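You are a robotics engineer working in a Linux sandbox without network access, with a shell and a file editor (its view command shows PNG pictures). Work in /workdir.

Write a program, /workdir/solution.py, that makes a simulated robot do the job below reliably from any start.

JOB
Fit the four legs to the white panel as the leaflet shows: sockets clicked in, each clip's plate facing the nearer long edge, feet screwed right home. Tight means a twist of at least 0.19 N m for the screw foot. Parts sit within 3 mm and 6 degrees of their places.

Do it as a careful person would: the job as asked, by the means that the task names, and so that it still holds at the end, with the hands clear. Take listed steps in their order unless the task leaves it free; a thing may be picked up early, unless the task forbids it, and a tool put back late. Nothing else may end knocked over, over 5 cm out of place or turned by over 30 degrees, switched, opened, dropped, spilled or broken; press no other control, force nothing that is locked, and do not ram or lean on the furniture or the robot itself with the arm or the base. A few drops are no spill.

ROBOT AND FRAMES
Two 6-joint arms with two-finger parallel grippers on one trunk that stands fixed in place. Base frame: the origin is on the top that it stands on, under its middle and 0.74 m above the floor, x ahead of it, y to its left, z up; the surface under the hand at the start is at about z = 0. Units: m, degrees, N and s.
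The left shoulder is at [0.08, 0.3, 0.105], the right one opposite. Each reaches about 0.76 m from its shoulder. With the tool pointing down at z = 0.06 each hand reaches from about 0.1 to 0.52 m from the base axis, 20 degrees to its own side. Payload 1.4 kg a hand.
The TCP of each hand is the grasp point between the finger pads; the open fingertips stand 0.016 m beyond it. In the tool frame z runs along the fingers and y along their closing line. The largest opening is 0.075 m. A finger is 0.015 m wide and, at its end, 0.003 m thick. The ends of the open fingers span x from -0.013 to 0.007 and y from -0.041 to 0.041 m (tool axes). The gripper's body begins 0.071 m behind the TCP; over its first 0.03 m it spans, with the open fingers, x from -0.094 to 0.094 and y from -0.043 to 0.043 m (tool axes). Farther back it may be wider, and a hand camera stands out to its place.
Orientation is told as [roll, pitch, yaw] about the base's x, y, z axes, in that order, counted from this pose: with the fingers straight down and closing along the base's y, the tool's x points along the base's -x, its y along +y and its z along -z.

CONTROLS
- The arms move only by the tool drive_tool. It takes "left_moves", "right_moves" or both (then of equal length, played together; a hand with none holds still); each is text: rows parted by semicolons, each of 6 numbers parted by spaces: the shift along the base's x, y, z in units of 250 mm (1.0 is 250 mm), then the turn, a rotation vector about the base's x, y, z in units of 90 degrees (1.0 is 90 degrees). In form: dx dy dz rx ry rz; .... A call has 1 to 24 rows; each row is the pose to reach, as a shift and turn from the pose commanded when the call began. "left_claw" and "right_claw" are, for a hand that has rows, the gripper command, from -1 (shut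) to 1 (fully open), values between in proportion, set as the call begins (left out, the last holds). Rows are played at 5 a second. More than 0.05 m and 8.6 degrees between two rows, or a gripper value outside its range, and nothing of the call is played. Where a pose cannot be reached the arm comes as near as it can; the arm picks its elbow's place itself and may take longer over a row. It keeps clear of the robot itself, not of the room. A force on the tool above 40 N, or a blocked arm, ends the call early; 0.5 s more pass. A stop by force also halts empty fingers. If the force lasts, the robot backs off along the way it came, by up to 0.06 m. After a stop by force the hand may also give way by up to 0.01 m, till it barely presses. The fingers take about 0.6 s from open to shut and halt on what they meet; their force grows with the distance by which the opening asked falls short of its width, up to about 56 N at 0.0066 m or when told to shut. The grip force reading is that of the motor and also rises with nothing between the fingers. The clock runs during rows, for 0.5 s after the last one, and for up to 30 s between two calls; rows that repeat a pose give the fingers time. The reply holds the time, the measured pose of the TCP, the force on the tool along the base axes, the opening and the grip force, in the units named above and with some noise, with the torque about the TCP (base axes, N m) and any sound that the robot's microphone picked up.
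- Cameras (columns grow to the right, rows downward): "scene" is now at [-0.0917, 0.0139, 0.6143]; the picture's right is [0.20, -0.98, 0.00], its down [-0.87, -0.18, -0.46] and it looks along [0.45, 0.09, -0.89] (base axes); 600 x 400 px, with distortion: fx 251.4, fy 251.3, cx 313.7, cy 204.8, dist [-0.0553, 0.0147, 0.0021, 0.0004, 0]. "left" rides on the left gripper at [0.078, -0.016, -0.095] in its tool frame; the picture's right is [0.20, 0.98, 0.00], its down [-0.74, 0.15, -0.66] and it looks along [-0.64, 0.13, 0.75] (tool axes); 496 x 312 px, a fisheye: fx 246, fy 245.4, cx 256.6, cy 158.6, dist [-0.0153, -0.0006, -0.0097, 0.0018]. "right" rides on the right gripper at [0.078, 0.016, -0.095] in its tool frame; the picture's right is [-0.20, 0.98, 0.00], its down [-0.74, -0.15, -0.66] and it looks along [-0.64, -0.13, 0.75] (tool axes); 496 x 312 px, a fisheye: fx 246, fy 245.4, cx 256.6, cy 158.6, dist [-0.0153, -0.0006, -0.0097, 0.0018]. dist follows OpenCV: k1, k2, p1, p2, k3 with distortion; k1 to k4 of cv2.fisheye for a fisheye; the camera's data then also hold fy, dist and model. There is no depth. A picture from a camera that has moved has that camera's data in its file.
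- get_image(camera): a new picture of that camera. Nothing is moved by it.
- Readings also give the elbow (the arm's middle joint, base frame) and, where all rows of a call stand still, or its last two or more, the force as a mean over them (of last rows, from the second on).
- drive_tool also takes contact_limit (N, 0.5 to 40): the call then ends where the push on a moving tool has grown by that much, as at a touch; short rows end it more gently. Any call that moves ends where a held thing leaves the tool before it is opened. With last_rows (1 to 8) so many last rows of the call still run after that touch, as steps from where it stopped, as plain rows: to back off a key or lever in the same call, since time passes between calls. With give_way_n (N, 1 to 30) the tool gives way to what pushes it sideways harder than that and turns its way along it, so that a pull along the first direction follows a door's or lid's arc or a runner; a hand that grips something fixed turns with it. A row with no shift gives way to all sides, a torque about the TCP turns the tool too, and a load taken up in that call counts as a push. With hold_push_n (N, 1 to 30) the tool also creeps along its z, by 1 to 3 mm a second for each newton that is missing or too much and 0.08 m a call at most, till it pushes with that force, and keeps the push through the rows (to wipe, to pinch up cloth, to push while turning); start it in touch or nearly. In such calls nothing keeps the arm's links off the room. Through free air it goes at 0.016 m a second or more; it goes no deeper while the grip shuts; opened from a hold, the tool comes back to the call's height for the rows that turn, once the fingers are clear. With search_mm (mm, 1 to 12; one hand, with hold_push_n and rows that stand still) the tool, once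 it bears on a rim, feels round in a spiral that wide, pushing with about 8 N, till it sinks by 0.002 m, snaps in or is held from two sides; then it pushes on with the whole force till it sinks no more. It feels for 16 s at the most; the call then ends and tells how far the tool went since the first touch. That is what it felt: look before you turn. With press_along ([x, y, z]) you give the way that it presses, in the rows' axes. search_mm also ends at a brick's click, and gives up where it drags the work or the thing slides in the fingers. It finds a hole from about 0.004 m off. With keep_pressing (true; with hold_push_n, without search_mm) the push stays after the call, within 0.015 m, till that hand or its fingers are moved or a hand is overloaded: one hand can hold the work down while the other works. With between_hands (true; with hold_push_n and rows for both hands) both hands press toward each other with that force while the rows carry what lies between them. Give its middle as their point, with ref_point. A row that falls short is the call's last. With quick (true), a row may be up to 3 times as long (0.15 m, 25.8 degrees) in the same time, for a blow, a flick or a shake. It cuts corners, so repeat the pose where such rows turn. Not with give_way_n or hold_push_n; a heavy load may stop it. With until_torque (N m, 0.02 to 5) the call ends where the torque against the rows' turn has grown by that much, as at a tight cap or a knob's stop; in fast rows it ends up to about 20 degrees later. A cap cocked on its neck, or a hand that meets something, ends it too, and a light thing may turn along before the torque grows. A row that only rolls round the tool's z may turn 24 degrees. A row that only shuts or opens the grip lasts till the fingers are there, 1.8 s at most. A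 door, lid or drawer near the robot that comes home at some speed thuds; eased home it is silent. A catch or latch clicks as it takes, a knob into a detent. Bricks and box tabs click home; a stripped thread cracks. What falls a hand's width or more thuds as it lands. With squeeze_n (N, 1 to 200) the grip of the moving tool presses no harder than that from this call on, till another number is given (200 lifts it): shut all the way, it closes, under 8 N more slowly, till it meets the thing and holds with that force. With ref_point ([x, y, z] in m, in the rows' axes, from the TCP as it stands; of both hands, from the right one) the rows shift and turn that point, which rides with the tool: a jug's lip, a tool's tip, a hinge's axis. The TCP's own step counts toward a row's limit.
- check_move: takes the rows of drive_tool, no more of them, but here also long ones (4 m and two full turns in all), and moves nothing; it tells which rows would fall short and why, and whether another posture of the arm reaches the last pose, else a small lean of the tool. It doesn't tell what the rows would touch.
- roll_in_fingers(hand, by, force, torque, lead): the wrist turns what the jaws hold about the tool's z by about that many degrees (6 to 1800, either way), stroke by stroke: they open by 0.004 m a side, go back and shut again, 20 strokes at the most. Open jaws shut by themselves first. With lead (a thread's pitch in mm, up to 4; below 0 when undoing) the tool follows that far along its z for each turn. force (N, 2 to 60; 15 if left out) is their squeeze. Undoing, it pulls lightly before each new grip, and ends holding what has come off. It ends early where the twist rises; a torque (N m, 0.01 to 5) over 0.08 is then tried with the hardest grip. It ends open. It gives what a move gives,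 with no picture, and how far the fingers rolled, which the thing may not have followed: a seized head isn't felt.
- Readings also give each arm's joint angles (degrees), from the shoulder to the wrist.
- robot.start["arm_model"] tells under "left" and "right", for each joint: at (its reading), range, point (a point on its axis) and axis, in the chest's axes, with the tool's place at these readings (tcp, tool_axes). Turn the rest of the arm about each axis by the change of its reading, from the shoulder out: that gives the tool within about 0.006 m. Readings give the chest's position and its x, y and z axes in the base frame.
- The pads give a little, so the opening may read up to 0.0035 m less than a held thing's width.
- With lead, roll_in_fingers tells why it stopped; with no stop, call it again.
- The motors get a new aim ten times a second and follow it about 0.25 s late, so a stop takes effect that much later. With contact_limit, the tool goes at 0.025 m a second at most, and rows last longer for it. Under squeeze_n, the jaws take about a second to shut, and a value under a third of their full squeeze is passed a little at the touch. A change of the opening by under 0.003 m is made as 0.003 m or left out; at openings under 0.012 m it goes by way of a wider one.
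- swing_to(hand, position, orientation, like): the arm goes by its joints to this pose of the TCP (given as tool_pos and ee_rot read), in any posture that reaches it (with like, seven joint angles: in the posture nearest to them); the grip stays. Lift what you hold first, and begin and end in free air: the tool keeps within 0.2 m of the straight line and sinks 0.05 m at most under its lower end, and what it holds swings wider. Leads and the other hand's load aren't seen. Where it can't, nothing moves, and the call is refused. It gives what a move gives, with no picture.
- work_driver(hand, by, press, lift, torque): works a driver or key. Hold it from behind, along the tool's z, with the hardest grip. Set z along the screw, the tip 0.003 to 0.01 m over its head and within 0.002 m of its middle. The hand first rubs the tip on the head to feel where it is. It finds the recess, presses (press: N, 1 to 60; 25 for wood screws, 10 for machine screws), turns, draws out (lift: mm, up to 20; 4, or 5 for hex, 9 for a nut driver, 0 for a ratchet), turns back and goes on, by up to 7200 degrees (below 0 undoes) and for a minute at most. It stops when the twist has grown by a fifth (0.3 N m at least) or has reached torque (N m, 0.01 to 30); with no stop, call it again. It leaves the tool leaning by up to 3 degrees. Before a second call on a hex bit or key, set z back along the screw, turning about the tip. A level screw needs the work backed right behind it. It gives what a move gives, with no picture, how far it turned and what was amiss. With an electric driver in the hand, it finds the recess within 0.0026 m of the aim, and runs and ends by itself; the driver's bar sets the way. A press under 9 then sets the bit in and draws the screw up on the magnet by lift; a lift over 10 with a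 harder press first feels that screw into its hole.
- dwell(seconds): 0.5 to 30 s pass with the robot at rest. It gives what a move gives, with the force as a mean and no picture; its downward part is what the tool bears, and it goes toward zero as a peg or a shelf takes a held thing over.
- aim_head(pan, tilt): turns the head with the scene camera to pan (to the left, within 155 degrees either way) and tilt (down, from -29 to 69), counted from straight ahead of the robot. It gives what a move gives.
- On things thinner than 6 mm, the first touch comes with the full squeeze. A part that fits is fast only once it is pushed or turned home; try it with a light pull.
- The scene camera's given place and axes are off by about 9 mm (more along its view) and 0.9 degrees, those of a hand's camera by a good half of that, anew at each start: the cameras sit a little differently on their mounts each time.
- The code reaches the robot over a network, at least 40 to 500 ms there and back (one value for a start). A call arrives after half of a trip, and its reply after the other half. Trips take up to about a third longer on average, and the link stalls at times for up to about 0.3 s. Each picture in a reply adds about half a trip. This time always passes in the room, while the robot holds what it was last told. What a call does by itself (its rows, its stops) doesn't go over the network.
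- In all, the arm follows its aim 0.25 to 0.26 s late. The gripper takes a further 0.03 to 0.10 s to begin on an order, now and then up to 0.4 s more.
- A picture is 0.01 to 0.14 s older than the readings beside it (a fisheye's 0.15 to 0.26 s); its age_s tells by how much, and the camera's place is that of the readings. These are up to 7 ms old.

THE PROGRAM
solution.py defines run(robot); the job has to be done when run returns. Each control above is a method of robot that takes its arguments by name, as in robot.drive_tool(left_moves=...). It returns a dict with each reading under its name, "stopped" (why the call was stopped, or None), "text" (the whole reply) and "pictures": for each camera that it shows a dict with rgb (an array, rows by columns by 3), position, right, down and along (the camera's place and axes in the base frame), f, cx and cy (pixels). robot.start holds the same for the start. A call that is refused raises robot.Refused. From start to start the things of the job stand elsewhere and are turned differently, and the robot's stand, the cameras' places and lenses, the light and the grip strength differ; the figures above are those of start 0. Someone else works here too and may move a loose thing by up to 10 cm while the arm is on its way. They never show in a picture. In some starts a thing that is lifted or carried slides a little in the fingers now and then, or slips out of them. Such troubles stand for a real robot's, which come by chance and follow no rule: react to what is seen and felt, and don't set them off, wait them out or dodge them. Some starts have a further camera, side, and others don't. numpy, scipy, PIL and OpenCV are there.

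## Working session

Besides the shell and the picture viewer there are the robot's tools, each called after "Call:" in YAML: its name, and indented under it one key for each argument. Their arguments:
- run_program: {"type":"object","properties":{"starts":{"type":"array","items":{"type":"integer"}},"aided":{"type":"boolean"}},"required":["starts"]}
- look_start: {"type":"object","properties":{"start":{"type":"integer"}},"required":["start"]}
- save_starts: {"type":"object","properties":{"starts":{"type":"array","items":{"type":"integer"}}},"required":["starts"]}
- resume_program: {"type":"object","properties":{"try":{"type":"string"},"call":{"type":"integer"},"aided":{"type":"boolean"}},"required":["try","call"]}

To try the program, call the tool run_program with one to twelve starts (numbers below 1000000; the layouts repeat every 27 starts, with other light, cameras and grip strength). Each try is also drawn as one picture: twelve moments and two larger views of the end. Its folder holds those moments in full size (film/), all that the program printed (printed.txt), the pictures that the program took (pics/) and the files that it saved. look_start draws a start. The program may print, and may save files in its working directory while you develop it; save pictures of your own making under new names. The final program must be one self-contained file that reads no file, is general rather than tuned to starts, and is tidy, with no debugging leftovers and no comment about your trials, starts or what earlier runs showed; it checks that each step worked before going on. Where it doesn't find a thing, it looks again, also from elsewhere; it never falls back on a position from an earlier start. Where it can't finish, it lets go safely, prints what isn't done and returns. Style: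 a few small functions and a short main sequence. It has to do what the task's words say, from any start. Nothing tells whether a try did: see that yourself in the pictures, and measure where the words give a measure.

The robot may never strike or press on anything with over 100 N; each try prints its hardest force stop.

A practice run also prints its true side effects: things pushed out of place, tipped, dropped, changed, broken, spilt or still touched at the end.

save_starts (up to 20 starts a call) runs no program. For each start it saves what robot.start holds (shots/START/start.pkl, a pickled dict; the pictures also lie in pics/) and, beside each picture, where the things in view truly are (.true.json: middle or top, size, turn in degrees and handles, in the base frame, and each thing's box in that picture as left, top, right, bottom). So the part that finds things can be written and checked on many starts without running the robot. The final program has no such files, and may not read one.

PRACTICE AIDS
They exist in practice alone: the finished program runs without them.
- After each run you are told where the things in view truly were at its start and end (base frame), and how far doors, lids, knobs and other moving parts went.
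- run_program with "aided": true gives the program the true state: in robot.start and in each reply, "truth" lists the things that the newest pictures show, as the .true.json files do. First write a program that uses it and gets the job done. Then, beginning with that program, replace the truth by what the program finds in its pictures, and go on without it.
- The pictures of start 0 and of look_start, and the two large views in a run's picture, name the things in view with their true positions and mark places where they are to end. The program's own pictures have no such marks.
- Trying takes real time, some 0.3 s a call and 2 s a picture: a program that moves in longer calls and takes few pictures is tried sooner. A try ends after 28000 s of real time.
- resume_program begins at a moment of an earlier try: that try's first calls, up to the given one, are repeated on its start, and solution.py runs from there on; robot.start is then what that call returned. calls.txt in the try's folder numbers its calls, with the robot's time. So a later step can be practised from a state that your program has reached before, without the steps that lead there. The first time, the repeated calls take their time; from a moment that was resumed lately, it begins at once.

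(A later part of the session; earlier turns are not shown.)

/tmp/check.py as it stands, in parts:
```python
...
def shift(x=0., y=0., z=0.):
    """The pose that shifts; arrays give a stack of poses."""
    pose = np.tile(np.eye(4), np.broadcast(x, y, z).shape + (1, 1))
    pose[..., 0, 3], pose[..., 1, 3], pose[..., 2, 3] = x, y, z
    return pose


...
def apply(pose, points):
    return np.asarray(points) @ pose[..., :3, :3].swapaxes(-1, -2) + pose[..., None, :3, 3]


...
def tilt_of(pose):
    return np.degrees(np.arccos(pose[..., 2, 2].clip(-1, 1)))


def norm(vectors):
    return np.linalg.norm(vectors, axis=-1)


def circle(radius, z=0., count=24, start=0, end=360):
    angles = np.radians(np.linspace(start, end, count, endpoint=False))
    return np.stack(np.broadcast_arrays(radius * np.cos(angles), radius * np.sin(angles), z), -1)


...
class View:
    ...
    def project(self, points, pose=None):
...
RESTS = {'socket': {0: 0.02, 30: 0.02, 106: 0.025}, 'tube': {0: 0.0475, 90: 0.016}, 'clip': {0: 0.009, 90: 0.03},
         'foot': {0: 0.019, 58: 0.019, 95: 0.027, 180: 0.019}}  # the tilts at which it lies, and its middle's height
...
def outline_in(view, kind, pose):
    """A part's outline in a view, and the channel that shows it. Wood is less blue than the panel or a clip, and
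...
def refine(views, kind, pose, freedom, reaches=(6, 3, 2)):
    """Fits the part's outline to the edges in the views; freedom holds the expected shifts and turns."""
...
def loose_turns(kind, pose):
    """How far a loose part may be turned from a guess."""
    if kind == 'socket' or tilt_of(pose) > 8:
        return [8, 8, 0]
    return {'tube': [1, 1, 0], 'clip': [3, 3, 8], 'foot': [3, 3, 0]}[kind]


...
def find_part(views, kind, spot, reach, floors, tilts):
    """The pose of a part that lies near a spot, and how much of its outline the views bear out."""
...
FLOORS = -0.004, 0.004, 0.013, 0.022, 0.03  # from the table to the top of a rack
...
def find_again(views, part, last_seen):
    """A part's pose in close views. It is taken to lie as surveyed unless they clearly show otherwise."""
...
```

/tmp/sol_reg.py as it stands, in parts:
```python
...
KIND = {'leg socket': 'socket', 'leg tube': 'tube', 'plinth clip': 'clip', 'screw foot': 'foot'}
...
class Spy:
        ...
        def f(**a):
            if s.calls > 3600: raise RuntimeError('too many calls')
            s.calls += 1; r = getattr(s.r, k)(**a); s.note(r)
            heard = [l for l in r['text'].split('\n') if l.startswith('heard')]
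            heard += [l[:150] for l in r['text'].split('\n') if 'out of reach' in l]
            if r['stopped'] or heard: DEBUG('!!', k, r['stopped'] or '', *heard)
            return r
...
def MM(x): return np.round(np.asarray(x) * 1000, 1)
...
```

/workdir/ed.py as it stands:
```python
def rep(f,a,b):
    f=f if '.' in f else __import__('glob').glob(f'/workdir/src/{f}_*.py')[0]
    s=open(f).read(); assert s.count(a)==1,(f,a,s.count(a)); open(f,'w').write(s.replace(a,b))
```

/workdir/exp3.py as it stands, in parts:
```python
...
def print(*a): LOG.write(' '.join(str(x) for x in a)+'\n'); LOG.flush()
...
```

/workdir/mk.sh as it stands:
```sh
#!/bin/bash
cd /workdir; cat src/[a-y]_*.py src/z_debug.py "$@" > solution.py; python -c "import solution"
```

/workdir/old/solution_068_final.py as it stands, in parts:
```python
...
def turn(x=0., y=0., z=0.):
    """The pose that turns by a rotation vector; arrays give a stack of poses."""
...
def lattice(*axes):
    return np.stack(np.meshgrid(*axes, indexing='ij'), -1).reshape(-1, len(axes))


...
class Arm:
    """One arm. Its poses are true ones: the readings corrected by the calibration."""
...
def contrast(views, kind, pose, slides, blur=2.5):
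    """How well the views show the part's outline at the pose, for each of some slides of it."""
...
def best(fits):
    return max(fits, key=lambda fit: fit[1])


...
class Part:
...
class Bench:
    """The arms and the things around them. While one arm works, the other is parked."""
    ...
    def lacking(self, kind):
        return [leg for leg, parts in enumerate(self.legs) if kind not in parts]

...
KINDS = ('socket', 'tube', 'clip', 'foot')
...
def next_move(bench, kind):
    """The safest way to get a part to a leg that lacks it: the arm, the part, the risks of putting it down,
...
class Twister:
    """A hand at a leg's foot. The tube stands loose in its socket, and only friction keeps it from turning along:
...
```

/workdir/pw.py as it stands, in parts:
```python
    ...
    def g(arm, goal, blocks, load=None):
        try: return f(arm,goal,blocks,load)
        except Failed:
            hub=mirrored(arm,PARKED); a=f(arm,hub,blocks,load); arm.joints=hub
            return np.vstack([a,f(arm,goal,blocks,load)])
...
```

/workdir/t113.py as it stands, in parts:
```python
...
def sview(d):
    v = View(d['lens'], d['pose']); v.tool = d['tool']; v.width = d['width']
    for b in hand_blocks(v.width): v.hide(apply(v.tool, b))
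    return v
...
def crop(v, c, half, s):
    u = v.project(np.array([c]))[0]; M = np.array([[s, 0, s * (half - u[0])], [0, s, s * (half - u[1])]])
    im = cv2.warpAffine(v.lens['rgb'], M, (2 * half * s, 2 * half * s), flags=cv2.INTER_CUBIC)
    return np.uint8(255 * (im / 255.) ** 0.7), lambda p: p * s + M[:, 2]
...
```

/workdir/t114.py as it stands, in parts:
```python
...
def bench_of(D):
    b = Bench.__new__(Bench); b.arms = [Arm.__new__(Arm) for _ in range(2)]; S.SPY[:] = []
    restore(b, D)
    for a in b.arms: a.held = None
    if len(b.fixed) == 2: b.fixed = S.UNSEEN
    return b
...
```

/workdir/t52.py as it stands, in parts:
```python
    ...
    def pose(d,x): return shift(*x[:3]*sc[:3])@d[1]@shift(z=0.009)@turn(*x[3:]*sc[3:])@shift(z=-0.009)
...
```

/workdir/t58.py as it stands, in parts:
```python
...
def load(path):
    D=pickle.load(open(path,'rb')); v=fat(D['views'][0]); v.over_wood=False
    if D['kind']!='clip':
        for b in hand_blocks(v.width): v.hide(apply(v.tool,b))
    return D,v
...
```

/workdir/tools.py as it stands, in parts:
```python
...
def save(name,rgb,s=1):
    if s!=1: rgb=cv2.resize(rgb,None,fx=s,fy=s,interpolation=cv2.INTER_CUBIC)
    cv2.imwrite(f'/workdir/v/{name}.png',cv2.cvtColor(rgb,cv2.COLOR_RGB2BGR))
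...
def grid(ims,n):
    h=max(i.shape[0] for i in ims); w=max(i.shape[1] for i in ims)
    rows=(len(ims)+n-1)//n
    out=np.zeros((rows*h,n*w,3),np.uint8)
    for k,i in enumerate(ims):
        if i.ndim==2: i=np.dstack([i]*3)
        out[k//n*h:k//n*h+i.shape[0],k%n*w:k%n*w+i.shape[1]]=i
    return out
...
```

```bash
cd /workdir && cat src/l_fit.py src/f_parts.py
```

```text
# ---------------------------------------------------------------- fitting a part

UNDER = {'tube': 'socket', 'clip': 'tube', 'foot': 'tube'}
CAPTURE = {'socket': 0.0012, 'tube': 0.0013, 'clip': 0.0007, 'foot': 0.0016}  # how far off a part still goes in
SPOTS = lattice(*[np.linspace(-0.009, 0.009, 61)] * 2, [0])


def find_fitted(views, parts, kind, freedom, moves=(np.eye(4),)):
    """Refines the pose of one of a leg's parts from some moves of it, with the parts that hide it ruled out."""
    views = [view.twin() for view in views]
    for view in views:
        view.mingled = ['clip']
        for other in parts.values():
            if other.kind != kind and (other.kind, kind) not in (('socket', 'clip'), ('tube', 'foot')):
                other.hide_in(view, 0.025 * (kind == 'clip' and other.kind == 'tube'))
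    return best(refine(views, kind, parts[kind].pose @ move, freedom) for move in moves)


def mouth_shift(bench, view, kind, leg):
    """How far from its expected place the view shows what the part goes into."""
    if kind == 'socket':
        expected, mouth = bench.panel, HOLES[leg]
        pose, score = refine([view], 'panel', expected, [0.002] * 3 + [0.4] * 3)
    else:
        expected, mouth = bench.hole(leg) @ shift(z=SEAT[UNDER[kind]]), [0, 0, HEIGHT[UNDER[kind]]]
        freedom = [0.0015] * 3 + [0.5 if kind == 'tube' else 1.5] * 2 + [0]
        pose, score = find_fitted([view], bench.legs[leg], UNDER[kind], freedom)
        DEBUG('  under', TRUE(Part(UNDER[kind], pose), True))
    DEBUG('  mouth', score, MM((apply(pose, [mouth]) - apply(expected, [mouth]))[0]))
    return (apply(pose, [mouth]) - apply(expected, [mouth]))[0] * (score > 0.25)


def held_end(arm):
    return place(arm.tool @ arm.held.pose)


def click_in(arm, mouth):
    """Presses the socket down harder and harder, unless it stands on the rim; tells whether it clicked home."""
    clicks = arm.clicks
    for force in 10, 18, 24, 30, PUSH, PUSH + 3:
        pushed = arm.push(force)
        DEBUG('    push', force, MM(held_end(arm) - mouth), arm.force)
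        if arm.clicks > clicks or not pushed or force > 10 and held_end(arm)[2] > mouth[2] - 0.002:
            break
    arm.push(force / 2)
    arm.push(3)
    return arm.clicks > clicks


def hop(arm, mouth, hover):
    """Lowers the held part from just above a mouth; tells whether it went in."""
    tool = mouth @ inv(arm.held.pose)
    arm.slide_to(shift(z=hover) @ tool, 0.008)
    arm.settle(shift(z=hover) @ tool, 0.0006, 3)
    if arm.held.kind != 'socket':
        return arm.slide_to(shift(z=-min(ENTRY[arm.held.kind] - 0.0035, 0.016)) @ tool, 0.003)
    arm.slide_to(shift(z=-0.005) @ tool, 0.003)
    return click_in(arm, place(mouth))


def lift_off(arm):
    """Lifts the held part a little and shakes it, so that a tube on which it has jammed drops back into its socket."""
    arm.push(0)
    tool = shift(z=0.012) @ arm.tool
    for x, y in (0, 0), (0.007, 0), (-0.007, 0), (0, 0.007), (0, -0.007), (0, 0):
        arm.slide_to(shift(x, y) @ tool, 0.015)


def feel_in(bench, arm, leg, seat):
    """Gets the held part past the mouth. Where it lands on the rim, it is tried at the spot that is then the
    likeliest, with a new look now and then. Gives the seat as it was felt."""
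    kind, untried = arm.held.kind, np.ones(len(SPOTS))
    mouth = shift(z=ENTRY[kind]) @ seat
    for _ in range(8):
        seen, hover = mouth_shift(bench, look_at_load(arm), kind, leg), 0.005
        for _ in range(4):
            odds = untried / (1 + (norm((SPOTS - seen)[:, :2]) / 0.002) ** 2) ** 2
            spot = SPOTS[ndimage.gaussian_filter(odds.reshape(61, 61), 2.5).argmax()] + seen * [0, 0, 1]
            went, landed = hop(arm, shift(*spot) @ mouth, hover), held_end(arm) - place(mouth)
            DEBUG('   hop', MM(spot)[:2], went, MM(landed), arm.force)
            inside = landed[2] < seen[2] - 0.006
            if went or inside and kind == 'foot':  # once its thread has caught, a foot would draw the tube out
                return shift(*landed[:2], seen[2]) @ seat
            for tried, weight in (landed, 0.9), (spot, 0.4):
                untried *= 1 - weight * np.exp(-(norm((SPOTS - tried)[:, :2]) / CAPTURE[kind]) ** 4)
            if inside:
                break
            hover = np.clip(landed[2] - seen[2] + 0.0035, 0.002, 0.012)
            arm.push(0)
        lift_off(arm)
        arm.slide_to(shift(z=OVER) @ mouth @ inv(arm.held.pose))
        untried **= 0.75
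    raise Failed('a %s does not go into its place' % kind)


def lower(arm, tool):
    """Slides the held part down to its seat, easing off where it binds; gives the distance that is left."""
    for _ in range(3):
        if arm.slide_to(shift(z=0.003) @ tool, 0.008):
            arm.slide_to(shift(z=-0.003) @ tool, 0.003)
            break
        DEBUG('  binds', MM(place(arm.tool) - place(tool)), arm.force)
        arm.push(0)
        tool = shift(*(place(arm.tool) - place(tool))[:2]) @ tool
    DEBUG('  seated', MM(place(arm.tool) - place(tool)), arm.force)
    return place(arm.tool)[2] - place(tool)[2]


def fit(bench, arm, leg):
    """Puts the held part onto a leg, and checks that it stays there."""
    kind = arm.held.kind
    seat = carry_over(bench, arm, [seat_of(bench, kind, leg)], ENTRY[kind] + OVER, PUSH * DOWN * (kind == 'socket'))
    tool = feel_in(bench, arm, leg, seat) @ inv(arm.held.pose)
    short = 0 if kind == 'socket' else lower(arm, tool)
    if short > 0.006 and kind == 'tube':  # a clip slides down the rest of the way, and a foot is screwed down
        lift_off(arm)
        raise Failed('a tube sticks in its socket')
    let_go(arm, ENTRY[kind] + OVER - short)
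    parts = dict(bench.legs[leg], **{kind: Part(kind, seat)})
    if kind != 'clip':  # a clip shows better from the side, when its foot is screwed in
        view, moves = arm.look(), shift(*lattice(*[[-0.004, 0, 0.004]] * 2, [short]).T)
        _, score = find_fitted([view], parts, kind, [0.0015] * 3 + [1, 1, 0], moves)
        pose = _  # DEBUG
        DEBUG('  fitted', score, MM(place(pose) - place(seat)), turn_between(seat, pose).round(1), TRUE(Part(kind, pose), True))
        KEEP('fitted%d' % leg, [view], parts[kind])
        if score < 0.38:
            raise Failed('a %s has not stayed in its place' % kind)
    bench.legs[leg] = parts


def add_part(bench, kind):
    """Gets a part to a leg, setting it down on the way where one grasp will not do."""
    if not bench.lacking(kind):
        return
    for _ in range(7):
        move = next_move(bench, kind)
        if move is None:
            break
        arm, part, put, leg, spot = move
        tool = home_in(bench, arm, part, put)
        if tool is None:
            continue
        pick(bench, arm, part, tool)
        if spot is None:
            return fit(bench, arm, leg)
        set_down(bench, arm, [spot])
    clips = [part for part in bench.loose if part.kind == kind == 'clip']
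    if clips:
        drag_free(bench, clips[bench.surveys % len(clips)])
    raise Failed('no %s can be got to its place' % kind)


# ---------------------------------------------------------------- the parts and their outlines

# A part's frame has its origin in the middle of its lower end and z along its axis; a clip's plate faces +x.
# Its profile is made of convex pieces, each a list of (radius, z).
PROFILES = {'socket': [[(0.007, 0), (0.007, 0.012)], [(0.0268, 0.0125), (0.0268, 0.016)],
                       [(0.0196, 0.016), (0.0196, 0.04)]],
            'tube': [[(0.0158, 0), (0.0158, 0.095)]],
            'clip': [[(0.0205, 0), (0.0205, 0.018)]],
            'foot': [[(0.0105, 0), (0.0105, 0.024)], [(0.0256, 0.024), (0.0256, 0.0355), (0.023, 0.038)]]}
HEIGHT = {'panel': 0, 'socket': 0.04, 'tube': 0.095, 'clip': 0.018, 'foot': 0.038}
RESTS = {'socket': {0: 0.02, 30: 0.02, 106: 0.025}, 'tube': {0: 0.0475, 90: 0.016}, 'clip': {0: 0.009, 90: 0.03},
         'foot': {0: 0.019, 58: 0.019, 95: 0.027, 180: 0.019}}  # the tilts at which it lies, and its middle's height
LEAST_SCORE = {'socket': 0.32, 'tube': 0.32, 'clip': 0.4, 'foot': 0.32}  # the share of its outline that has to show
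MOUTH = {'socket': 0.017, 'tube': 0.0122}
CLIP = np.vstack([circle(0.0166, 0, 15, 0, 161), circle(0.0205, 0, 14, 150, 12),  # half of its cross section
                  [[0.0205, 0.006, 0], [0.026, 0.006, 0], [0.026, 0.022, 0], [0.03, 0.022, 0]]])


def sides(corners, spacing=0.004):
    """Points along a line of corners, and its direction at each."""
    steps = np.diff(corners, axis=0)
    counts = np.maximum(1, np.round(norm(steps) / spacing)).astype(int)
    side = np.repeat(np.arange(len(steps)), counts)
    parts = (np.cumsum(counts)[side] - np.arange(len(side)) - 0.5) / counts[side]
    return np.array([corners[side] + parts[:, None] * steps[side], (steps / norm(steps)[:, None])[side]])


def silhouette(kind, eye):
    """The outline of a round part as seen from a point in its frame."""
    sight = ([0, 0, HEIGHT[kind] / 2] - eye) / norm([0, 0, HEIGHT[kind] / 2] - eye)
    across = np.linalg.svd([sight])[2][1:].T

    def flat(points):
        return np.float32((points - eye) @ across / ((points - eye) @ sight)[:, None])

    pieces = [np.vstack([circle(radius, z, 40) for radius, z in piece]) for piece in PROFILES[kind]]
    hulls = [piece[cv2.convexHull(flat(piece), returnPoints=False).ravel()] for piece in pieces]
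    outline = []
    for hull in hulls:
        points, along = sides(np.vstack([hull, hull[:1]]))
        outwards = np.cross(along, points - eye)
        outwards *= np.sign(((points - hull.mean(0)) * outwards).sum(1))[:, None] / norm(outwards)[:, None]
        others = [flat(other) for other in hulls if other is not hull]
        bare = [all(cv2.pointPolygonTest(other, spot, False) < 0 for other in others) for spot in flat(points).tolist()]
        outline.append(np.array([points, outwards, along])[:, bare])
    return np.concatenate(outline, 1)


def clip_outline(eye, top_only):
    """The edges of a clip that show from a point in its frame."""
    section, top = np.vstack([CLIP, CLIP[::-1] * [1, -1, 1]]), [0, 0, HEIGHT['clip']]
    points, along = sides(section + top)
    if top_only:
        return points, np.cross(along, [0, 0, 1]), along
    uprights = [corner + [[0, 0, 0], top] for side in (-1, 1) for corner in CLIP[[14, 15, -2, -1]] * [1, side, 1]]
    lines = [section + top, section + [0, 0, 0.0005]] + uprights
    points, along = np.concatenate([sides(line, 0.003) for line in lines], 1)
    solid = cv2.erode(cv2.fillPoly(np.zeros((400, 400), np.uint8), [np.int32(section[:, :2] / 0.0002 + 200)], 1), None)
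    leave = np.minimum((top[2] * (eye[2] > points[:, 2]) - points[:, 2]) / (eye[2] - points[:, 2]), 0.05 / norm(eye))
    rays = np.linspace(points, points + (eye - points) * leave[:, None], 25)
    hidden = sample(solid, rays / 0.0002 + 200).any(0)
    return np.array([points, np.cross(along, points - eye), along])[:, ~hidden]


def outline(kind, eye, over_wood):
    """Points where a part shows an edge, the ways to its brighter side, and the ways along it."""
    top = HEIGHT[kind]
    if kind == 'panel':
        return panel_outline(np.eye(4), shift(*eye))
    if kind == 'clip':
        return clip_outline(eye, over_wood)
    edges = silhouette(kind, eye)
    if kind == 'foot' or eye[2] < top + 0.03:
        return edges
    rim = circle(1, 0, 24)
    mouth = np.array([MOUTH[kind] * rim + [0, 0, top], rim, np.cross(rim, [0, 0, 1])])
    if kind == 'tube':  # its top is a bright ring
        ring = np.array([0.0153 * rim + [0, 0, top], -rim, np.cross(rim, [0, 0, 1])])
        edges = np.concatenate([edges[:, edges[0, :, 2] < top - 0.002], ring[:, rim @ eye > 0.03]], 1)
    return np.concatenate([edges, mouth], 1)


def outline_in(view, kind, pose):
    """A part's outline in a view, and the channel that shows it. Wood is less blue than the panel or a clip, and
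    redder than the rest; against other things any change will do."""
    mingled = kind in view.mingled or kind == 'clip' and tilt_of(pose) > 45
    points, outwards, along = outline(kind, place(inv(pose) @ view.pose), not mingled)
    channel = None if mingled else BLUE if kind in ('panel', 'clip') else RED
    return points, outwards @ pose[:3, :3].T, along @ pose[:3, :3].T, channel


def contrast(views, kind, pose, slides, blur=2.5):
    """How well the views show the part's outline at the pose, for each of some slides of it."""
    total, count = 0, 0
    for view in views:
        points, outwards, _, channel = outline_in(view, kind, pose)
        points = apply(pose, points)
        pixels = view.project(points)
        normals = view.project(points + 1e-4 * outwards) - pixels
        normals *= blur / (norm(normals)[:, None] + 1e-12)
        pixels = view.project(points + slides[:, None])
        rise, level = view.rise(pixels - normals, pixels + normals, channel)
        seen = view.shows(pixels + normals) & view.shows(pixels - normals)
        total = total + (np.clip(rise / (level + 10) / (0.35 if kind == 'clip' else 0.6), -1, 1) * seen).sum(1)
        count = count + 0.7 * seen.sum(1) + 0.3 * len(points)
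    return total / count


def refine(views, kind, pose, freedom, reaches=(6, 3, 2)):
    """Fits the part's outline to the edges in the views; freedom holds the expected shifts and turns."""
    middle = shift(z=HEIGHT[kind] / 2)
    free = np.nonzero(freedom)[0]

    def moved(x):
        change = np.zeros(6)
        change[free] = x[:len(free)] * np.array(freedom)[free]
        return shift(*change[:3]) @ pose @ middle @ turn(*change[3:]) @ inv(middle)

    def residuals(x):
        now, slips = moved(x), np.r_[x[len(free):], 0, 0].reshape(-1, 2) * 0.7
        return np.concatenate([((view.project(apply(now, points)) + slip - found) * normals).sum(1)
                               for slip, (view, points, found, normals) in zip(slips, marks)]) / (0.35 * reach)

    x = np.zeros(len(free) + 2 * len(views) - 2)  # all views but the last may be a little off
    for reach in reaches:
        marks, now, count = [], moved(x), 0
        for view in views:
            points, *ways, channel = outline_in(view, kind, now)
            found, normals, rise = view.edges(apply(now, points), *ways, reach + (view is not views[-1]), channel)
            marks.append((view, points[rise > 4], found[rise > 4], normals[rise > 4]))
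            count += 0.7 * view.shows(found).sum() + 0.3 * len(points)
        x = solve(residuals, x, 3)
    return moved(x), (1 / (1 + residuals(x) ** 2)).sum() / count


def best(fits):
    return max(fits, key=lambda fit: fit[1])


def loose_turns(kind, pose):
    """How far a loose part may be turned from a guess."""
    if kind == 'socket' or tilt_of(pose) > 8:
        return [8, 8, 0]
    return {'tube': [1, 1, 0], 'clip': [3, 3, 8], 'foot': [3, 3, 0]}[kind]


def resting(kind, spot, tilt, count):
    """Poses of a part that lies at a tilt over a spot, facing so many ways."""
    yaws = np.linspace(0, 360, count if tilt % 180 or kind == 'clip' else 1, endpoint=False)
    return shift(*spot) @ shift(z=RESTS[kind][tilt]) @ turn(z=yaws) @ turn(y=tilt) @ shift(z=-HEIGHT[kind] / 2)


def find_part(views, kind, spot, reach, floors, tilts):
    """The pose of a part that lies near a spot, and how much of its outline the views bear out."""
    steps = np.arange(-reach, reach + 1e-6, 0.0025 if kind == 'clip' else 0.004)
    slides, guesses = lattice(steps, steps, floors), []
    for tilt in tilts:
        poses = resting(kind, [*spot[:2], 0], tilt, 30 if kind == 'clip' else min(tilt, 90) // 4)
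        scores = np.array([contrast(views, kind, pose, slides) for pose in poses])
        guesses += [(scores[k].max(), shift(*slides[scores[k].argmax()]) @ poses[k], 0.03 * (tilt > 60))
                    for k in np.argsort(-scores.max(1))[:2 + (kind == 'clip')]]
    fits = [(refine(views, kind, pose, [0.005] * 3 + loose_turns(kind, pose), (5, 4, 3, 2)), doubt)
            for _, pose, doubt in sorted(guesses, key=lambda guess: -guess[0])[:4]]
    return best((pose, score - doubt) for (pose, score), doubt in fits)
```

```bash
cd /workdir && cat > t123.py <<'EOF'
"""old final versus new: the choices of Twister and next_move on saved states"""
from t114 import *
import importlib.util
spec = importlib.util.spec_from_file_location('oldsol', '/workdir/old/solution_068_final.py'); O = importlib.util.module_from_spec(spec); spec.loader.exec_module(O)
def old_bench(D):
    b = O.Bench.__new__(O.Bench); b.arms = [O.Arm.__new__(O.Arm) for _ in range(2)]
    b.__dict__.update({k: v for k, v in D.items() if k not in ('arms', 'loose', 'legs', 'calls', 'views', 'truth')})
    b.loose = [O.Part(*p) for p in D['loose']]; b.legs = [{k: O.Part(k, p) for k, p in leg.items()} for leg in D['legs']]
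    for a, d in zip(b.arms, D['arms']): a.__dict__.update(d); a.held = None
    return b
S.DEBUG = lambda *a, **k: None
def one(f):
    D = pickle.load(open(f, 'rb')); b = bench_of(D); o = old_bench(D)
    legs = [l for l, p in enumerate(b.legs) if 'foot' in p and l not in b.finished]
    if legs:
        t0 = time.time(); h = Twister(b, legs[0]); t1 = time.time(); g = O.Twister(o, legs[0]); t2 = time.time()
        return '%s twist %.1fs/%.1fs same %s' % (f[14:], t1 - t0, t2 - t1, (h.arm.side == g.arm.side, h.half == g.half, h.wedging_way == g.wedging_way, np.allclose(h.grasp, g.grasp), np.allclose(h.above, g.above)))
    kinds = [k for k in KINDS if b.lacking(k)]
    if not kinds: return None
    t0 = time.time(); m = next_move(b, kinds[0]); t1 = time.time(); n = O.next_move(o, kinds[0]); t2 = time.time()
    if m is None or n is None: return '%s %s none %s %s' % (f[14:], kinds[0], m is None, n is None)
    return '%s %s %.1fs/%.1fs same %s' % (f[14:], kinds[0], t1 - t0, t2 - t1, (m[0].side == n[0].side, np.allclose(m[1].pose, n[1].pose), m[3] == n[3], (m[4] is None) == (n[4] is None)))
if __name__ == '__main__':
    fs = sorted(glob.glob('/workdir/' + sys.argv[1]))
    for r in Pool(2).imap(one, fs):
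        if r: print(r, flush=True)
EOF
time OMP_NUM_THREADS=1 timeout 500 python t123.py 'runs/068_start44[14]/state_*.pkl'
```

```text
068_start441/state_1018.pkl twist 1.0s/0.9s same (True, True, True, True, True)
068_start441/state_1145.pkl foot 0.8s/0.5s same (True, True, True, True)
068_start441/state_1199.pkl twist 0.7s/0.7s same (True, True, True, True, True)
068_start441/state_1339.pkl foot 0.6s/0.3s same (True, True, True, True)
068_start441/state_1389.pkl twist 0.7s/0.7s same (True, True, True, True, True)
068_start441/state_1515.pkl foot 1.2s/0.9s same (True, True, True, True)
068_start441/state_1604.pkl twist 0.8s/0.7s same (True, True, True, True, True)
068_start441/state_161.pkl socket 1.0s/0.7s same (True, True, True, True)
068_start441/state_210.pkl socket 0.8s/0.5s same (True, True, True, True)
068_start441/state_258.pkl socket 0.5s/0.3s same (True, True, True, True)
068_start441/state_306.pkl socket 1.2s/0.9s same (True, True, True, True)
068_start441/state_359.pkl tube 0.7s/0.6s same (True, True, True, True)
068_start441/state_417.pkl tube 0.6s/0.4s same (True, True, True, True)
068_start441/state_469.pkl tube 0.4s/0.3s same (True, True, True, True)
068_start441/state_522.pkl tube 0.3s/0.1s same (True, True, True, True)
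068_start441/state_573.pkl clip 0.6s/0.3s same (True, True, True, True)
068_start441/state_656.pkl clip 3.6s/3.3s same (True, True, True, True)
068_start441/state_763.pkl clip 3.5s/3.2s same (True, True, True, True)
068_start441/state_861.pkl clip 3.3s/3.2s same (True, True, True, True)
068_start441/state_968.pkl foot 1.0s/0.7s same (True, True, True, True)
068_start444/state_1022.pkl twist 0.4s/0.5s same (True, True, True, True, True)
068_start444/state_1148.pkl foot 0.7s/0.5s same (True, True, True, True)
068_start444/state_1197.pkl twist 0.6s/0.6s same (True, True, True, True, True)
068_start444/state_1322.pkl foot 0.6s/0.3s same (True, True, True, True)
068_start444/state_1370.pkl twist 0.9s/0.8s same (True, True, True, True, True)
068_start444/state_1536.pkl foot 1.2s/0.7s same (True, True, True, True)
068_start444/state_155.pkl socket 0.8s/0.6s same (True, True, True, True)
068_start444/state_1626.pkl twist 0.6s/0.6s same (True, True, True, True, True)
068_start444/state_219.pkl socket 0.7s/0.4s same (True, True, True, True)
068_start444/state_273.pkl socket 0.5s/0.2s same (True, True, True, True)
068_start444/state_325.pkl socket 1.0s/0.9s same (True, True, True, True)
068_start444/state_455.pkl tube 0.7s/0.4s same (True, True, True, True)
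068_start444/state_508.pkl tube 0.5s/0.3s same (True, True, True, True)
068_start444/state_560.pkl tube 0.4s/0.2s same (True, True, True, True)
068_start444/state_611.pkl tube 0.2s/0.1s same (True, True, True, True)
068_start444/state_662.pkl clip 0.5s/0.3s same (True, True, True, True)
068_start444/state_733.pkl clip 0.5s/0.2s same (True, True, True, True)
068_start444/state_805.pkl clip 0.4s/0.2s same (True, True, True, True)
068_start444/state_861.pkl clip 3.4s/3.2s same (True, True, True, True)
068_start444/state_976.pkl foot 0.9s/0.6s same (True, True, True, True)
real	0m37.805s
user	1m7.878s
sys	0m0.321s
```

```bash
cd /workdir && cat > t124.py <<'EOF'
"""find_again on the saved close views"""
from t114 import *
S.DEBUG = lambda *a, **k: None; S.KEEP = lambda *a, **k: None; S.TRUE = lambda *a, **k: ''
def one(f):
    D = pickle.load(open(f, 'rb')); V = [sview(d) for d in D['views']]; rs = np.random.default_rng(D['call'])
    sur = Part(D['kind'], shift(*rs.normal(0, 0.003, 3)) @ D['pose']); last = sur.middle; out = []; t0 = time.time()
    for n in 1, 2, 3:
        try: pose = find_again(V[:n], sur, last)
        except Failed: out.append('LOST'); break
        last = Part(D['kind'], pose).middle
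        d = norm(last - Part(D['kind'], D['pose']).middle); a = np.degrees(np.arccos(np.clip(pose[:3, 2] @ D['pose'][:3, 2], -1, 1)))
        out.append((round(d * 1000, 1), round(a)))
    bad = 'LOST' in out or out[-1][0] > 1.5 or out[-1][1] > 8 or max(o[1] for o in out) > 20
    return ('BAD ' if bad else 'ok ') + '%s %s tilt %d %s %.0fs' % (f[14:], D['kind'], tilt_of(D['pose']), out, time.time() - t0)
if __name__ == '__main__':
    fs = sorted(glob.glob('/workdir/' + sys.argv[1])); print(len(fs))
    for r in Pool(2).imap(one, fs): print(r, flush=True)
EOF
time OMP_NUM_THREADS=1 timeout 400 python t124.py 'runs/068_start44[1-6]/shot_*_pick.pkl' > /tmp/t124.txt; grep -c ^ok /tmp/t124.txt; grep -v ^ok /tmp/t124.txt; awk '{print $3, $NF}' /tmp/t124.txt | sort | uniq -c | head -40
```

```text
112
114
BAD 068_start443/shot_316_pick.pkl socket tilt 35 [(np.float64(15.4), 142), (np.float64(15.5), 142), (np.float64(15.9), 142)] 2s
BAD 068_start446/shot_270_pick.pkl socket tilt 0 [(np.float64(2.4), 1), (np.float64(2.0), 0), (np.float64(2.1), 1)] 2s
      1  114
     35 clip 1s
     30 foot 2s
     22 socket 2s
      3 socket 3s
     24 tube 2s
real	1m49.605s
user	3m31.145s
sys	0m2.992s
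```

```bash
cd /workdir && cat > t125.py <<'EOF'
from t114 import *
f = '/workdir/runs/' + sys.argv[1]
D = pickle.load(open(f, 'rb')); V = [sview(d) for d in D['views']]; kind = D['kind']; P = D['pose']; m = Part(kind, P).middle
print([ (t['centre'], t['tilt']) for t in D['truth'] if KIND.get(t['name']) == kind and norm(t['centre'] - m) < 0.03], m, tilt_of(P))
ims = []
for n in 1, 2, 3:
    print(n, 'kept', refine(V[:n], kind, P, [0.002] * 3 + loose_turns(kind, P), (3, 2))[1])
    for tilt in RESTS[kind]:
        p, s = find_part(V[:n], kind, m, 0.02, FLOORS, [tilt]); print('   ', tilt, round(s, 2), MM(Part(kind, p).middle - m), round(tilt_of(p)))
    p, s = find_part(V[:n], kind, m, 0.02, FLOORS, RESTS[kind]); print('    all', round(s, 2), MM(Part(kind, p).middle - m), round(tilt_of(p)))
    v = V[n - 1]
    for Q in P, p:
        im, to = crop(v, m, 80, 2); im = im.copy()
        pts = apply(Q, outline_in(v, kind, Q)[0])
        for u in to(v.project(pts)): cv2.circle(im, tuple(int(x) for x in u), 1, (255, 0, 0), -1)
        ims.append(im)
tools.save('g', tools.grid(ims, 2))
EOF
OMP_NUM_THREADS=1 python t125.py 068_start446/shot_270_pick.pkl; OMP_NUM_THREADS=1 python t125.py 068_start443/shot_316_pick.pkl; grep -n "look" runs/068_start443/log.txt | head -20
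```

```text
[([0.278, 0.33, 0.02], 0)] [0.272  0.3294 0.0197] 0.4381067098290309
1 kept 0.5042784262616895
    0 0.54 [-0.4  0.6  1.9] 0
    30 0.3 [-3.7  7.3 12.7] 31
    106 0.52 [-3.3  6.5 11.5] 113
    all 0.54 [-0.4  0.6  1.9] 0
2 kept 0.5268470225115384
    0 0.53 [-0.2  0.8  1.2] 0
    30 0.33 [-3.3  8.1 13.4] 31
    106 0.51 [-3.3  7.4 12. ] 112
    all 0.53 [-0.2  0.8  1.2] 0
3 kept 0.5063106671239466
    0 0.51 [-0.3  0.9  1.7] 1
    30 0.32 [-3.4  7.7 12.6] 31
    106 0.51 [-3.2  7.4 11.9] 111
    all 0.51 [-0.3  0.9  1.7] 1
[([0.206, 0.389, 0.022], 36)] [0.2069 0.3894 0.0236] 35.098245225404455
1 kept 0.8362530845796428
    0 0.34 [  9.3  -1.3 -10.4] 12
    30 0.34 [ 5.4 -0.2 -7.5] 29
    106 0.4 [ 2.   0.7 -4.1] 102
    all 0.4 [ 2.   0.7 -4.1] 102
2 kept 0.8164994520279591
    0 0.33 [ 10.6  -1.1 -13.3] 10
    30 0.34 [  9.8  -0.  -12.7] 31
    106 0.41 [ 1.7  1.  -3.9] 102
    all 0.41 [ 1.7  1.  -3.9] 102
3 kept 0.8355604408049567
    0 0.33 [ 11.   -1.  -13.5] 11
    30 0.36 [ 10.8  -0.1 -13.2] 29
    106 0.61 [ 8.1 -0.3 -7.5] 125
    all 0.61 [ 8.1 -0.3 -7.5] 125
40:164   look 0.8398 [0.27  0.544 0.035] tilt 0 | ok off [ 5 -1  1] tilt 0 yaw -90
42:167   look 0.814 [0.27  0.544 0.035] tilt 0 | ok off [ 5 -1  2] tilt 0 yaw -90
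44:170   look 0.8149 [0.269 0.544 0.035] tilt 0 | ok off [ 4 -1  2] tilt 0 yaw -90
62:216   look 0.8204 [0.172 0.501 0.022] tilt 1 | ok off [2 2 2] tilt 0 yaw 8
64:219   look 0.8055 [0.172 0.501 0.021] tilt 1 | ok off [2 2 2] tilt 0 yaw 8
66:222   look 0.7984 [0.173 0.501 0.022] tilt 1 | ok off [3 2 2] tilt 0 yaw 8
85:262   look 0.7601 [0.256 0.71  0.023] tilt 1 | ok off [7 0 3] tilt 0 yaw -162
87:265   look 0.7634 [0.254 0.71  0.023] tilt 0 | ok off [5 0 3] tilt 0 yaw -162
89:268   look 0.7604 [0.254 0.71  0.023] tilt 0 | ok off [5 0 3] tilt 0 yaw -162
107:310   look 0.8986 [0.207 0.389 0.024] tilt 35 | ok off [1 0 2] tilt 36 yaw -14
109:313   look 0.8896 [0.207 0.389 0.024] tilt 35 | ok off [1 0 2] tilt 36 yaw -14
111:316   look 0.9041 [0.207 0.389 0.024] tilt 35 | ok off [1 0 2] tilt 36 yaw -14
122:347   look 0.8272 [0.269 0.546 0.035] tilt 1 | ok off [3 0 1] tilt 0 yaw 127
124:350   look 0.8421 [0.269 0.546 0.035] tilt 0 | ok off [3 0 1] tilt 0 yaw 127
126:353   look 0.8301 [0.269 0.546 0.035] tilt 0 | ok off [3 0 1] tilt 0 yaw 127
144:394   look 0.776 [0.435 0.313 0.048] tilt 1 | ok off [ 1 -4  0] tilt 0 yaw -92
146:397   look 0.7661 [0.435 0.314 0.048] tilt 1 | ok off [ 1 -4  0] tilt 0 yaw -92
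148:400   look 0.7585 [0.435 0.314 0.048] tilt 1 | ok off [ 1 -4  0] tilt 0 yaw -92
164:447   look 0.9078 [0.083 0.51  0.049] tilt 1 | ok off [2 5 1] tilt 0 yaw -158
166:450   look 0.8916 [0.083 0.51  0.049] tilt 1 | ok off [2 5 1] tilt 0 yaw -158
```

View /workdir/v/g.png

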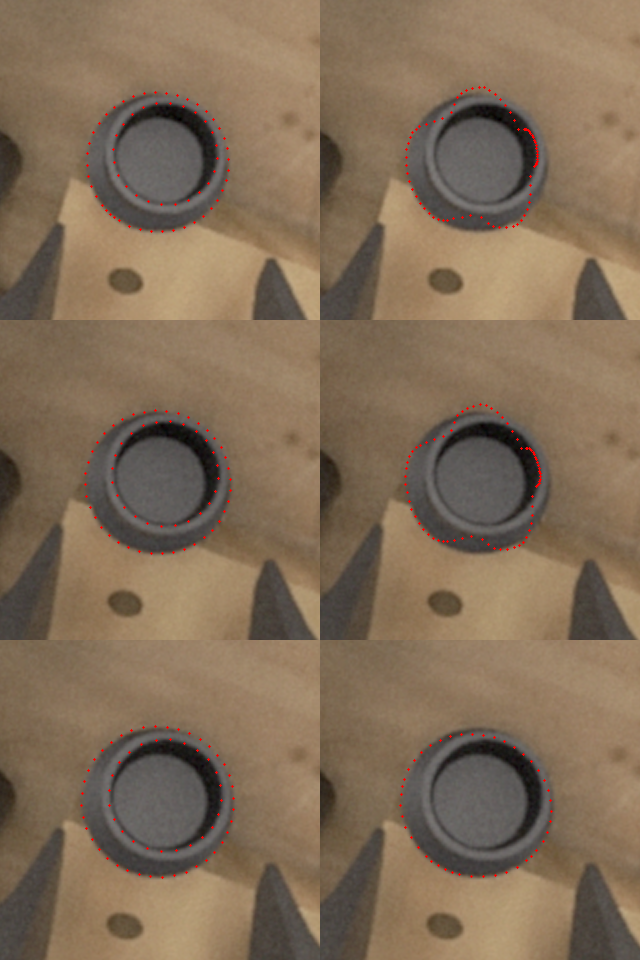

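```bash
cd /workdir && grep -n -A22 "^def find_again" old/solution_068_final.py; grep -n -A16 "^def find_part" old/solution_068_final.py; grep -n -A20 "^def home_in" old/solution_068_final.py; grep -n "^RESTS" -A3 old/solution_068_final.py
```

```text
1170:def find_again(views, part, last_seen):
1171-    """A part's pose in close views. It is taken to lie as surveyed unless they clearly show otherwise."""
1172-    kind = part.kind
1173-    pose, score = refine(views, kind, part.pose, [0.002] * 3 + loose_turns(kind, part.pose), (3, 2))
1174-    pose, score = best([(pose, score + 0.07), find_part(views, kind, part.middle),
1175-                        find_part(views, kind, last_seen, 0.005)])
1176-    if score < LEAST_SCORE[kind]:
1177-        raise Failed('a %s is no longer where it was' % kind)
1178-    return pose
1179-
1180-
1181-def home_in(bench, arm, part, put):
1182-    """Nears a part in stages, finding it anew at each; gives the tool's pose for the grasp."""
1183-    tool, surveyed, views = best_grasp(bench, arm, part, put, 0), copy.copy(part), []
1184-    for back in BACK, 0.04, 0.03:
1185-        with trying_grasp(bench, arm, tool):
1186-            bench.travel(arm, arm.readings_for(backed(tool, back)))
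1187-            views.append(arm.look())
1188-            for other in bench.parts(but=part):
1189-                other.hide_in(views[-1])
1190-            part.pose = find_again(views, surveyed, part.middle)
1191-        tool = best_grasp(bench, arm, part, put, 0.05 * len(views))
1192-    return tool
773:def find_part(views, kind, near, reach=0.02):
774-    """The pose of a part that lies near a point, and how much of its outline the views bear out."""
775-    steps = np.arange(-reach, reach + 1e-6, 0.0025 if kind == 'clip' else 0.004)
776-    slides = lattice(steps, steps, [0] if kind == 'clip' else [-0.008, 0, 0.008])
777-    if kind == 'clip':
778-        turns = turn(z=np.arange(0, 360, 12))
779-    else:
780-        turns = turn(*np.vstack([np.zeros(3), circle(TIPPED[kind], count=TIPPED[kind] // 4)]).T)
781-        if kind == 'tube':  # its height tells whether it stands or lies
782-            turns = turns[:1] if near[2] > 0.035 else turns[1:]
783-    guesses = []
784-    for turned in turns:
785-        pose = shift(*near) @ turned @ shift(z=-HEIGHT[kind] / 2)
786-        scores = contrast(views, kind, pose, slides)
787-        guesses.append((scores.max(), shift(*slides[scores.argmax()]) @ pose))
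788-    guesses.sort(key=lambda guess: -guess[0])
789-    return best(refine(views, kind, pose, [0.005] * 3 + loose_turns(kind, pose), (5, 4, 3, 2))
1181:def home_in(bench, arm, part, put):
1182-    """Nears a part in stages, finding it anew at each; gives the tool's pose for the grasp."""
1183-    tool, surveyed, views = best_grasp(bench, arm, part, put, 0), copy.copy(part), []
1184-    for back in BACK, 0.04, 0.03:
1185-        with trying_grasp(bench, arm, tool):
1186-            bench.travel(arm, arm.readings_for(backed(tool, back)))
1187-            views.append(arm.look())
1188-            for other in bench.parts(but=part):
1189-                other.hide_in(views[-1])
1190-            part.pose = find_again(views, surveyed, part.middle)
1191-        tool = best_grasp(bench, arm, part, put, 0.05 * len(views))
1192-    return tool
1193-
1194-
1195-def holds(arm, kind):
1196-    return abs(arm.width - GRIP_WIDTH[kind]) < 0.004
1197-
1198-
1199-def squared(pose):
1200-    """A part's pose in the tool's frame, once the pads have brought its axis midway between them."""
1201-    pose = turn(*np.degrees(np.cross(pose[:3, 2], pose[:3, 2] * [1, 0, 1]))) @ pose
```

```bash
cd /workdir && cp -r src /tmp/src_pre17 && python - <<'EOF'
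from ed import rep
rep('k', '''    kind, fits = part.kind, []
    pose, score = refine(views, kind, part.pose, [0.002] * 3 + loose_turns(kind, part.pose), (3, 2))
    tilt = min(RESTS[kind], key=lambda tilt: abs(tilt - tilt_of(part.pose)))
    for middle, reach in (part.middle, 0.02), (last_seen, 0.005):
        ways = ([middle[2] - RESTS[kind][tilt]], [tilt]) if kind == 'clip' else (FLOORS, RESTS[kind])
        fits.append(find_part(views, kind, middle, reach, *ways))
    pose, score = best([(pose, score + 0.07)] + fits)
''', '''    kind, steps = part.kind, np.linspace(-0.01, 0.01, 11)
    pose, score = refine(views, kind, part.pose, [0.002] * 3 + loose_turns(kind, part.pose), (3, 2))
    slides = lattice(steps, steps, [0] if kind == 'clip' else [-0.004, 0, 0.004])
    slid = shift(*slides[contrast(views, kind, part.pose, slides).argmax()]) @ part.pose
    fits = [(pose, score + 0.07), refine(views, kind, slid, [0.005] * 3 + loose_turns(kind, slid), (5, 4, 3, 2))]
    tilt = min(RESTS[kind], key=lambda tilt: abs(tilt - tilt_of(part.pose)))
    for middle, reach in (part.middle, 0.02), (last_seen, 0.005):
        ways = ([middle[2] - RESTS[kind][tilt]], [tilt]) if kind == 'clip' else (FLOORS, RESTS[kind])
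        fits.append(find_part(views, kind, middle, reach, *ways))
    pose, score = best(fits)
''')
EOF
./mk.sh; cat > t124.py <<'EOF'
"""find_again on the saved close views"""
from t114 import *
import importlib.util
spec = importlib.util.spec_from_file_location('oldsol', '/workdir/old/solution_068_final.py'); O = importlib.util.module_from_spec(spec); spec.loader.exec_module(O)
S.DEBUG = lambda *a, **k: None; S.KEEP = lambda *a, **k: None; S.TRUE = lambda *a, **k: ''
def trial(D, V, fn, seed):
    rs = np.random.default_rng([D['call'], seed]); kind = D['kind']; m = Part(kind, D['pose']).middle
    R = turn(*rs.normal(0, 5, 3)) if tilt_of(D['pose']) > 8 else turn(z=rs.normal(0, 4))
    sur = Part(kind, shift(*m + rs.normal(0, 1, 3) * [0.004, 0.004, 0.002]) @ R @ shift(*-m) @ D['pose']); last = sur.middle; out = []
    for n in 1, 2, 3:
        try: pose = fn(V[:n], sur, last)
        except (Failed, O.Failed): return True, 'LOST'
        last = Part(kind, pose).middle
        d = norm(last - m); a = np.degrees(np.arccos(np.clip(pose[:3, 2] @ D['pose'][:3, 2], -1, 1)))
        out.append((round(float(d) * 1000, 1), round(float(a))))
    return out[-1][0] > 2.5 or out[-1][1] > 8 or max(o[1] for o in out) > 20, out
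def one(f):
    D = pickle.load(open(f, 'rb')); tilted = tilt_of(D['pose']) > 8
    if sys.argv[2] == 'tilted' and not tilted or sys.argv[2] == 'upright' and tilted: return []
    V = [sview(d) for d in D['views']]; res = []
    for seed in range(int(sys.argv[3])):
        for name, fn in [('new', find_again), ('old', O.find_again)][:1 + (len(sys.argv) > 4)]:
            bad, out = trial(D, V, fn, seed)
            res.append(('BAD ' if bad else 'ok ') + '%s %s %s tilt %d %s' % (name, f[14:], D['kind'], tilt_of(D['pose']), out))
    return res
if __name__ == '__main__':
    fs = sorted(glob.glob('/workdir/' + sys.argv[1]))
    for r in Pool(2).imap(one, fs):
        for l in r: print(l, flush=True)
EOF
time OMP_NUM_THREADS=1 timeout 500 python t124.py 'runs/06[28]_start*/shot_*_pick.pkl' tilted 3 old > /tmp/t124.txt; awk '{print $1, $2, $4}' /tmp/t124.txt | sort | uniq -c;  grep -v ^ok /tmp/t124.txt
```

```text
      4 BAD new socket
     21 ok new clip
     12 ok new foot
     68 ok new socket
     21 ok old clip
     12 ok old foot
     72 ok old socket
BAD new 062_start424/shot_404_pick.pkl socket tilt 38 [(4.4, 149), (0.4, 0), (2.4, 147)]
BAD new 068_start443/shot_316_pick.pkl socket tilt 35 [(9.6, 160), (10.3, 160), (10.7, 160)]
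BAD new 068_start451/shot_375_pick.pkl socket tilt 38 [(12.9, 141), (2.2, 0), (0.9, 0)]
BAD new 068_start451/shot_375_pick.pkl socket tilt 38 [(13.8, 152), (1.6, 0), (0.4, 0)]
real	3m1.187s
user	5m43.762s
sys	0m2.548s
```

```bash
cd /workdir && cat > t126.py <<'EOF'
from t124 import *
real_best = S.best
for f in '062_start424/shot_404_pick.pkl', '068_start443/shot_316_pick.pkl', '068_start451/shot_375_pick.pkl':
    D = pickle.load(open('/workdir/runs/' + f, 'rb')); V = [sview(d) for d in D['views']]; m = Part(D['kind'], D['pose']).middle
    def spy(fits):
        fits = list(fits)
        if sys._getframe(1).f_code.co_name == 'find_again': print('     ', [(round(float(s), 2), round(float(tilt_of(p))), round(float(1000 * norm(Part(D['kind'], p).middle - m)))) for p, s in fits])
        return real_best(fits)
    S.best = spy
    print(f, 'right', [round(refine(V[:n], D['kind'], D['pose'], [0.002] * 3 + [8, 8, 0], (3, 2))[1], 2) for n in (1, 2, 3)])
    for seed in range(3): print(trial(D, V, find_again, seed))
EOF
OMP_NUM_THREADS=1 python t126.py
```

```text
062_start424/shot_404_pick.pkl right [np.float64(0.6), np.float64(0.56), np.float64(0.6)]
      [(0.63, 38, 1), (0.6, 38, 1), (0.55, 118, 4), (0.59, 39, 0)]
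      [(0.65, 38, 1), (0.57, 38, 1), (0.58, 38, 1), (0.48, 122, 4)]
      [(0.67, 38, 0), (0.6, 38, 0), (0.51, 115, 2), (0.52, 125, 3)]
(False, [(0.7, 0), (0.5, 0), (0.2, 0)])
      [(0.23, 43, 9), (0.28, 44, 7), (0.55, 118, 4), (0.32, 92, 9)]
      [(0.21, 44, 9), (0.23, 46, 7), (0.56, 38, 1), (0.59, 38, 0)]
      [(0.29, 46, 9), (0.25, 49, 9), (0.52, 115, 2), (0.52, 125, 3)]
(True, [(4.4, 149), (0.4, 0), (2.4, 147)])
      [(0.62, 38, 0), (0.59, 38, 1), (0.53, 118, 4), (0.54, 119, 4)]
      [(0.65, 38, 0), (0.59, 38, 0), (0.56, 38, 1), (0.47, 120, 4)]
      [(0.67, 38, 0), (0.6, 38, 0), (0.51, 116, 2), (0.52, 125, 3)]
(False, [(0.4, 0), (0.3, 0), (0.1, 0)])
068_start443/shot_316_pick.pkl right [np.float64(0.84), np.float64(0.82), np.float64(0.84)]
      [(0.44, 35, 2), (0.4, 32, 8), (0.43, 104, 5), (0.59, 125, 10)]
      [(0.5, 35, 2), (0.39, 31, 8), (0.43, 114, 15), (0.63, 125, 10)]
      [(0.45, 35, 2), (0.37, 32, 8), (0.42, 114, 16), (0.6, 125, 11)]
(True, [(9.6, 160), (10.3, 160), (10.7, 160)])
      [(0.26, 25, 9), (0.84, 35, 0), (0.57, 124, 9), (0.4, 102, 4)]
      [(0.26, 25, 10), (0.82, 35, 0), (0.6, 125, 10), (0.42, 115, 16)]
      [(0.26, 26, 9), (0.83, 35, 0), (0.59, 125, 11), (0.62, 125, 11)]
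(False, [(0.2, 0), (0.1, 0), (0.0, 0)])
      [(0.8, 35, 0), (0.82, 35, 0), (0.58, 124, 9), (0.42, 103, 5)]
      [(0.79, 35, 0), (0.79, 35, 0), (0.6, 126, 10), (0.42, 115, 16)]
      [(0.76, 35, 1), (0.77, 35, 0), (0.59, 125, 11), (0.62, 125, 11)]
(False, [(0.2, 0), (0.3, 0), (0.5, 0)])
068_start451/shot_375_pick.pkl right [np.float64(0.66), np.float64(0.57), np.float64(0.55)]
      [(0.32, 30, 7), (0.49, 38, 5), (0.54, 118, 14), (0.54, 120, 13)]
      [(0.31, 32, 4), (0.52, 38, 2), (0.49, 38, 3), (0.5, 38, 3)]
      [(0.29, 34, 5), (0.55, 38, 1), (0.53, 38, 1), (0.43, 109, 1)]
(True, [(12.9, 141), (2.2, 0), (0.9, 0)])
      [(0.76, 38, 1), (0.48, 38, 4), (0.6, 117, 13), (0.54, 114, 13)]
      [(0.63, 38, 0), (0.48, 38, 3), (0.5, 38, 3), (0.42, 104, 5)]
      [(0.65, 38, 0), (0.54, 38, 1), (0.48, 37, 2), (0.55, 38, 1)]
(False, [(0.6, 0), (0.2, 0), (0.1, 0)])
      [(0.29, 40, 11), (0.49, 38, 4), (0.6, 118, 14), (0.51, 105, 5)]
      [(0.31, 32, 5), (0.52, 38, 2), (0.48, 38, 3), (0.43, 108, 1)]
      [(0.33, 32, 5), (0.55, 38, 0), (0.51, 38, 2), (0.43, 109, 1)]
(True, [(13.8, 152), (1.6, 0), (0.4, 0)])
```

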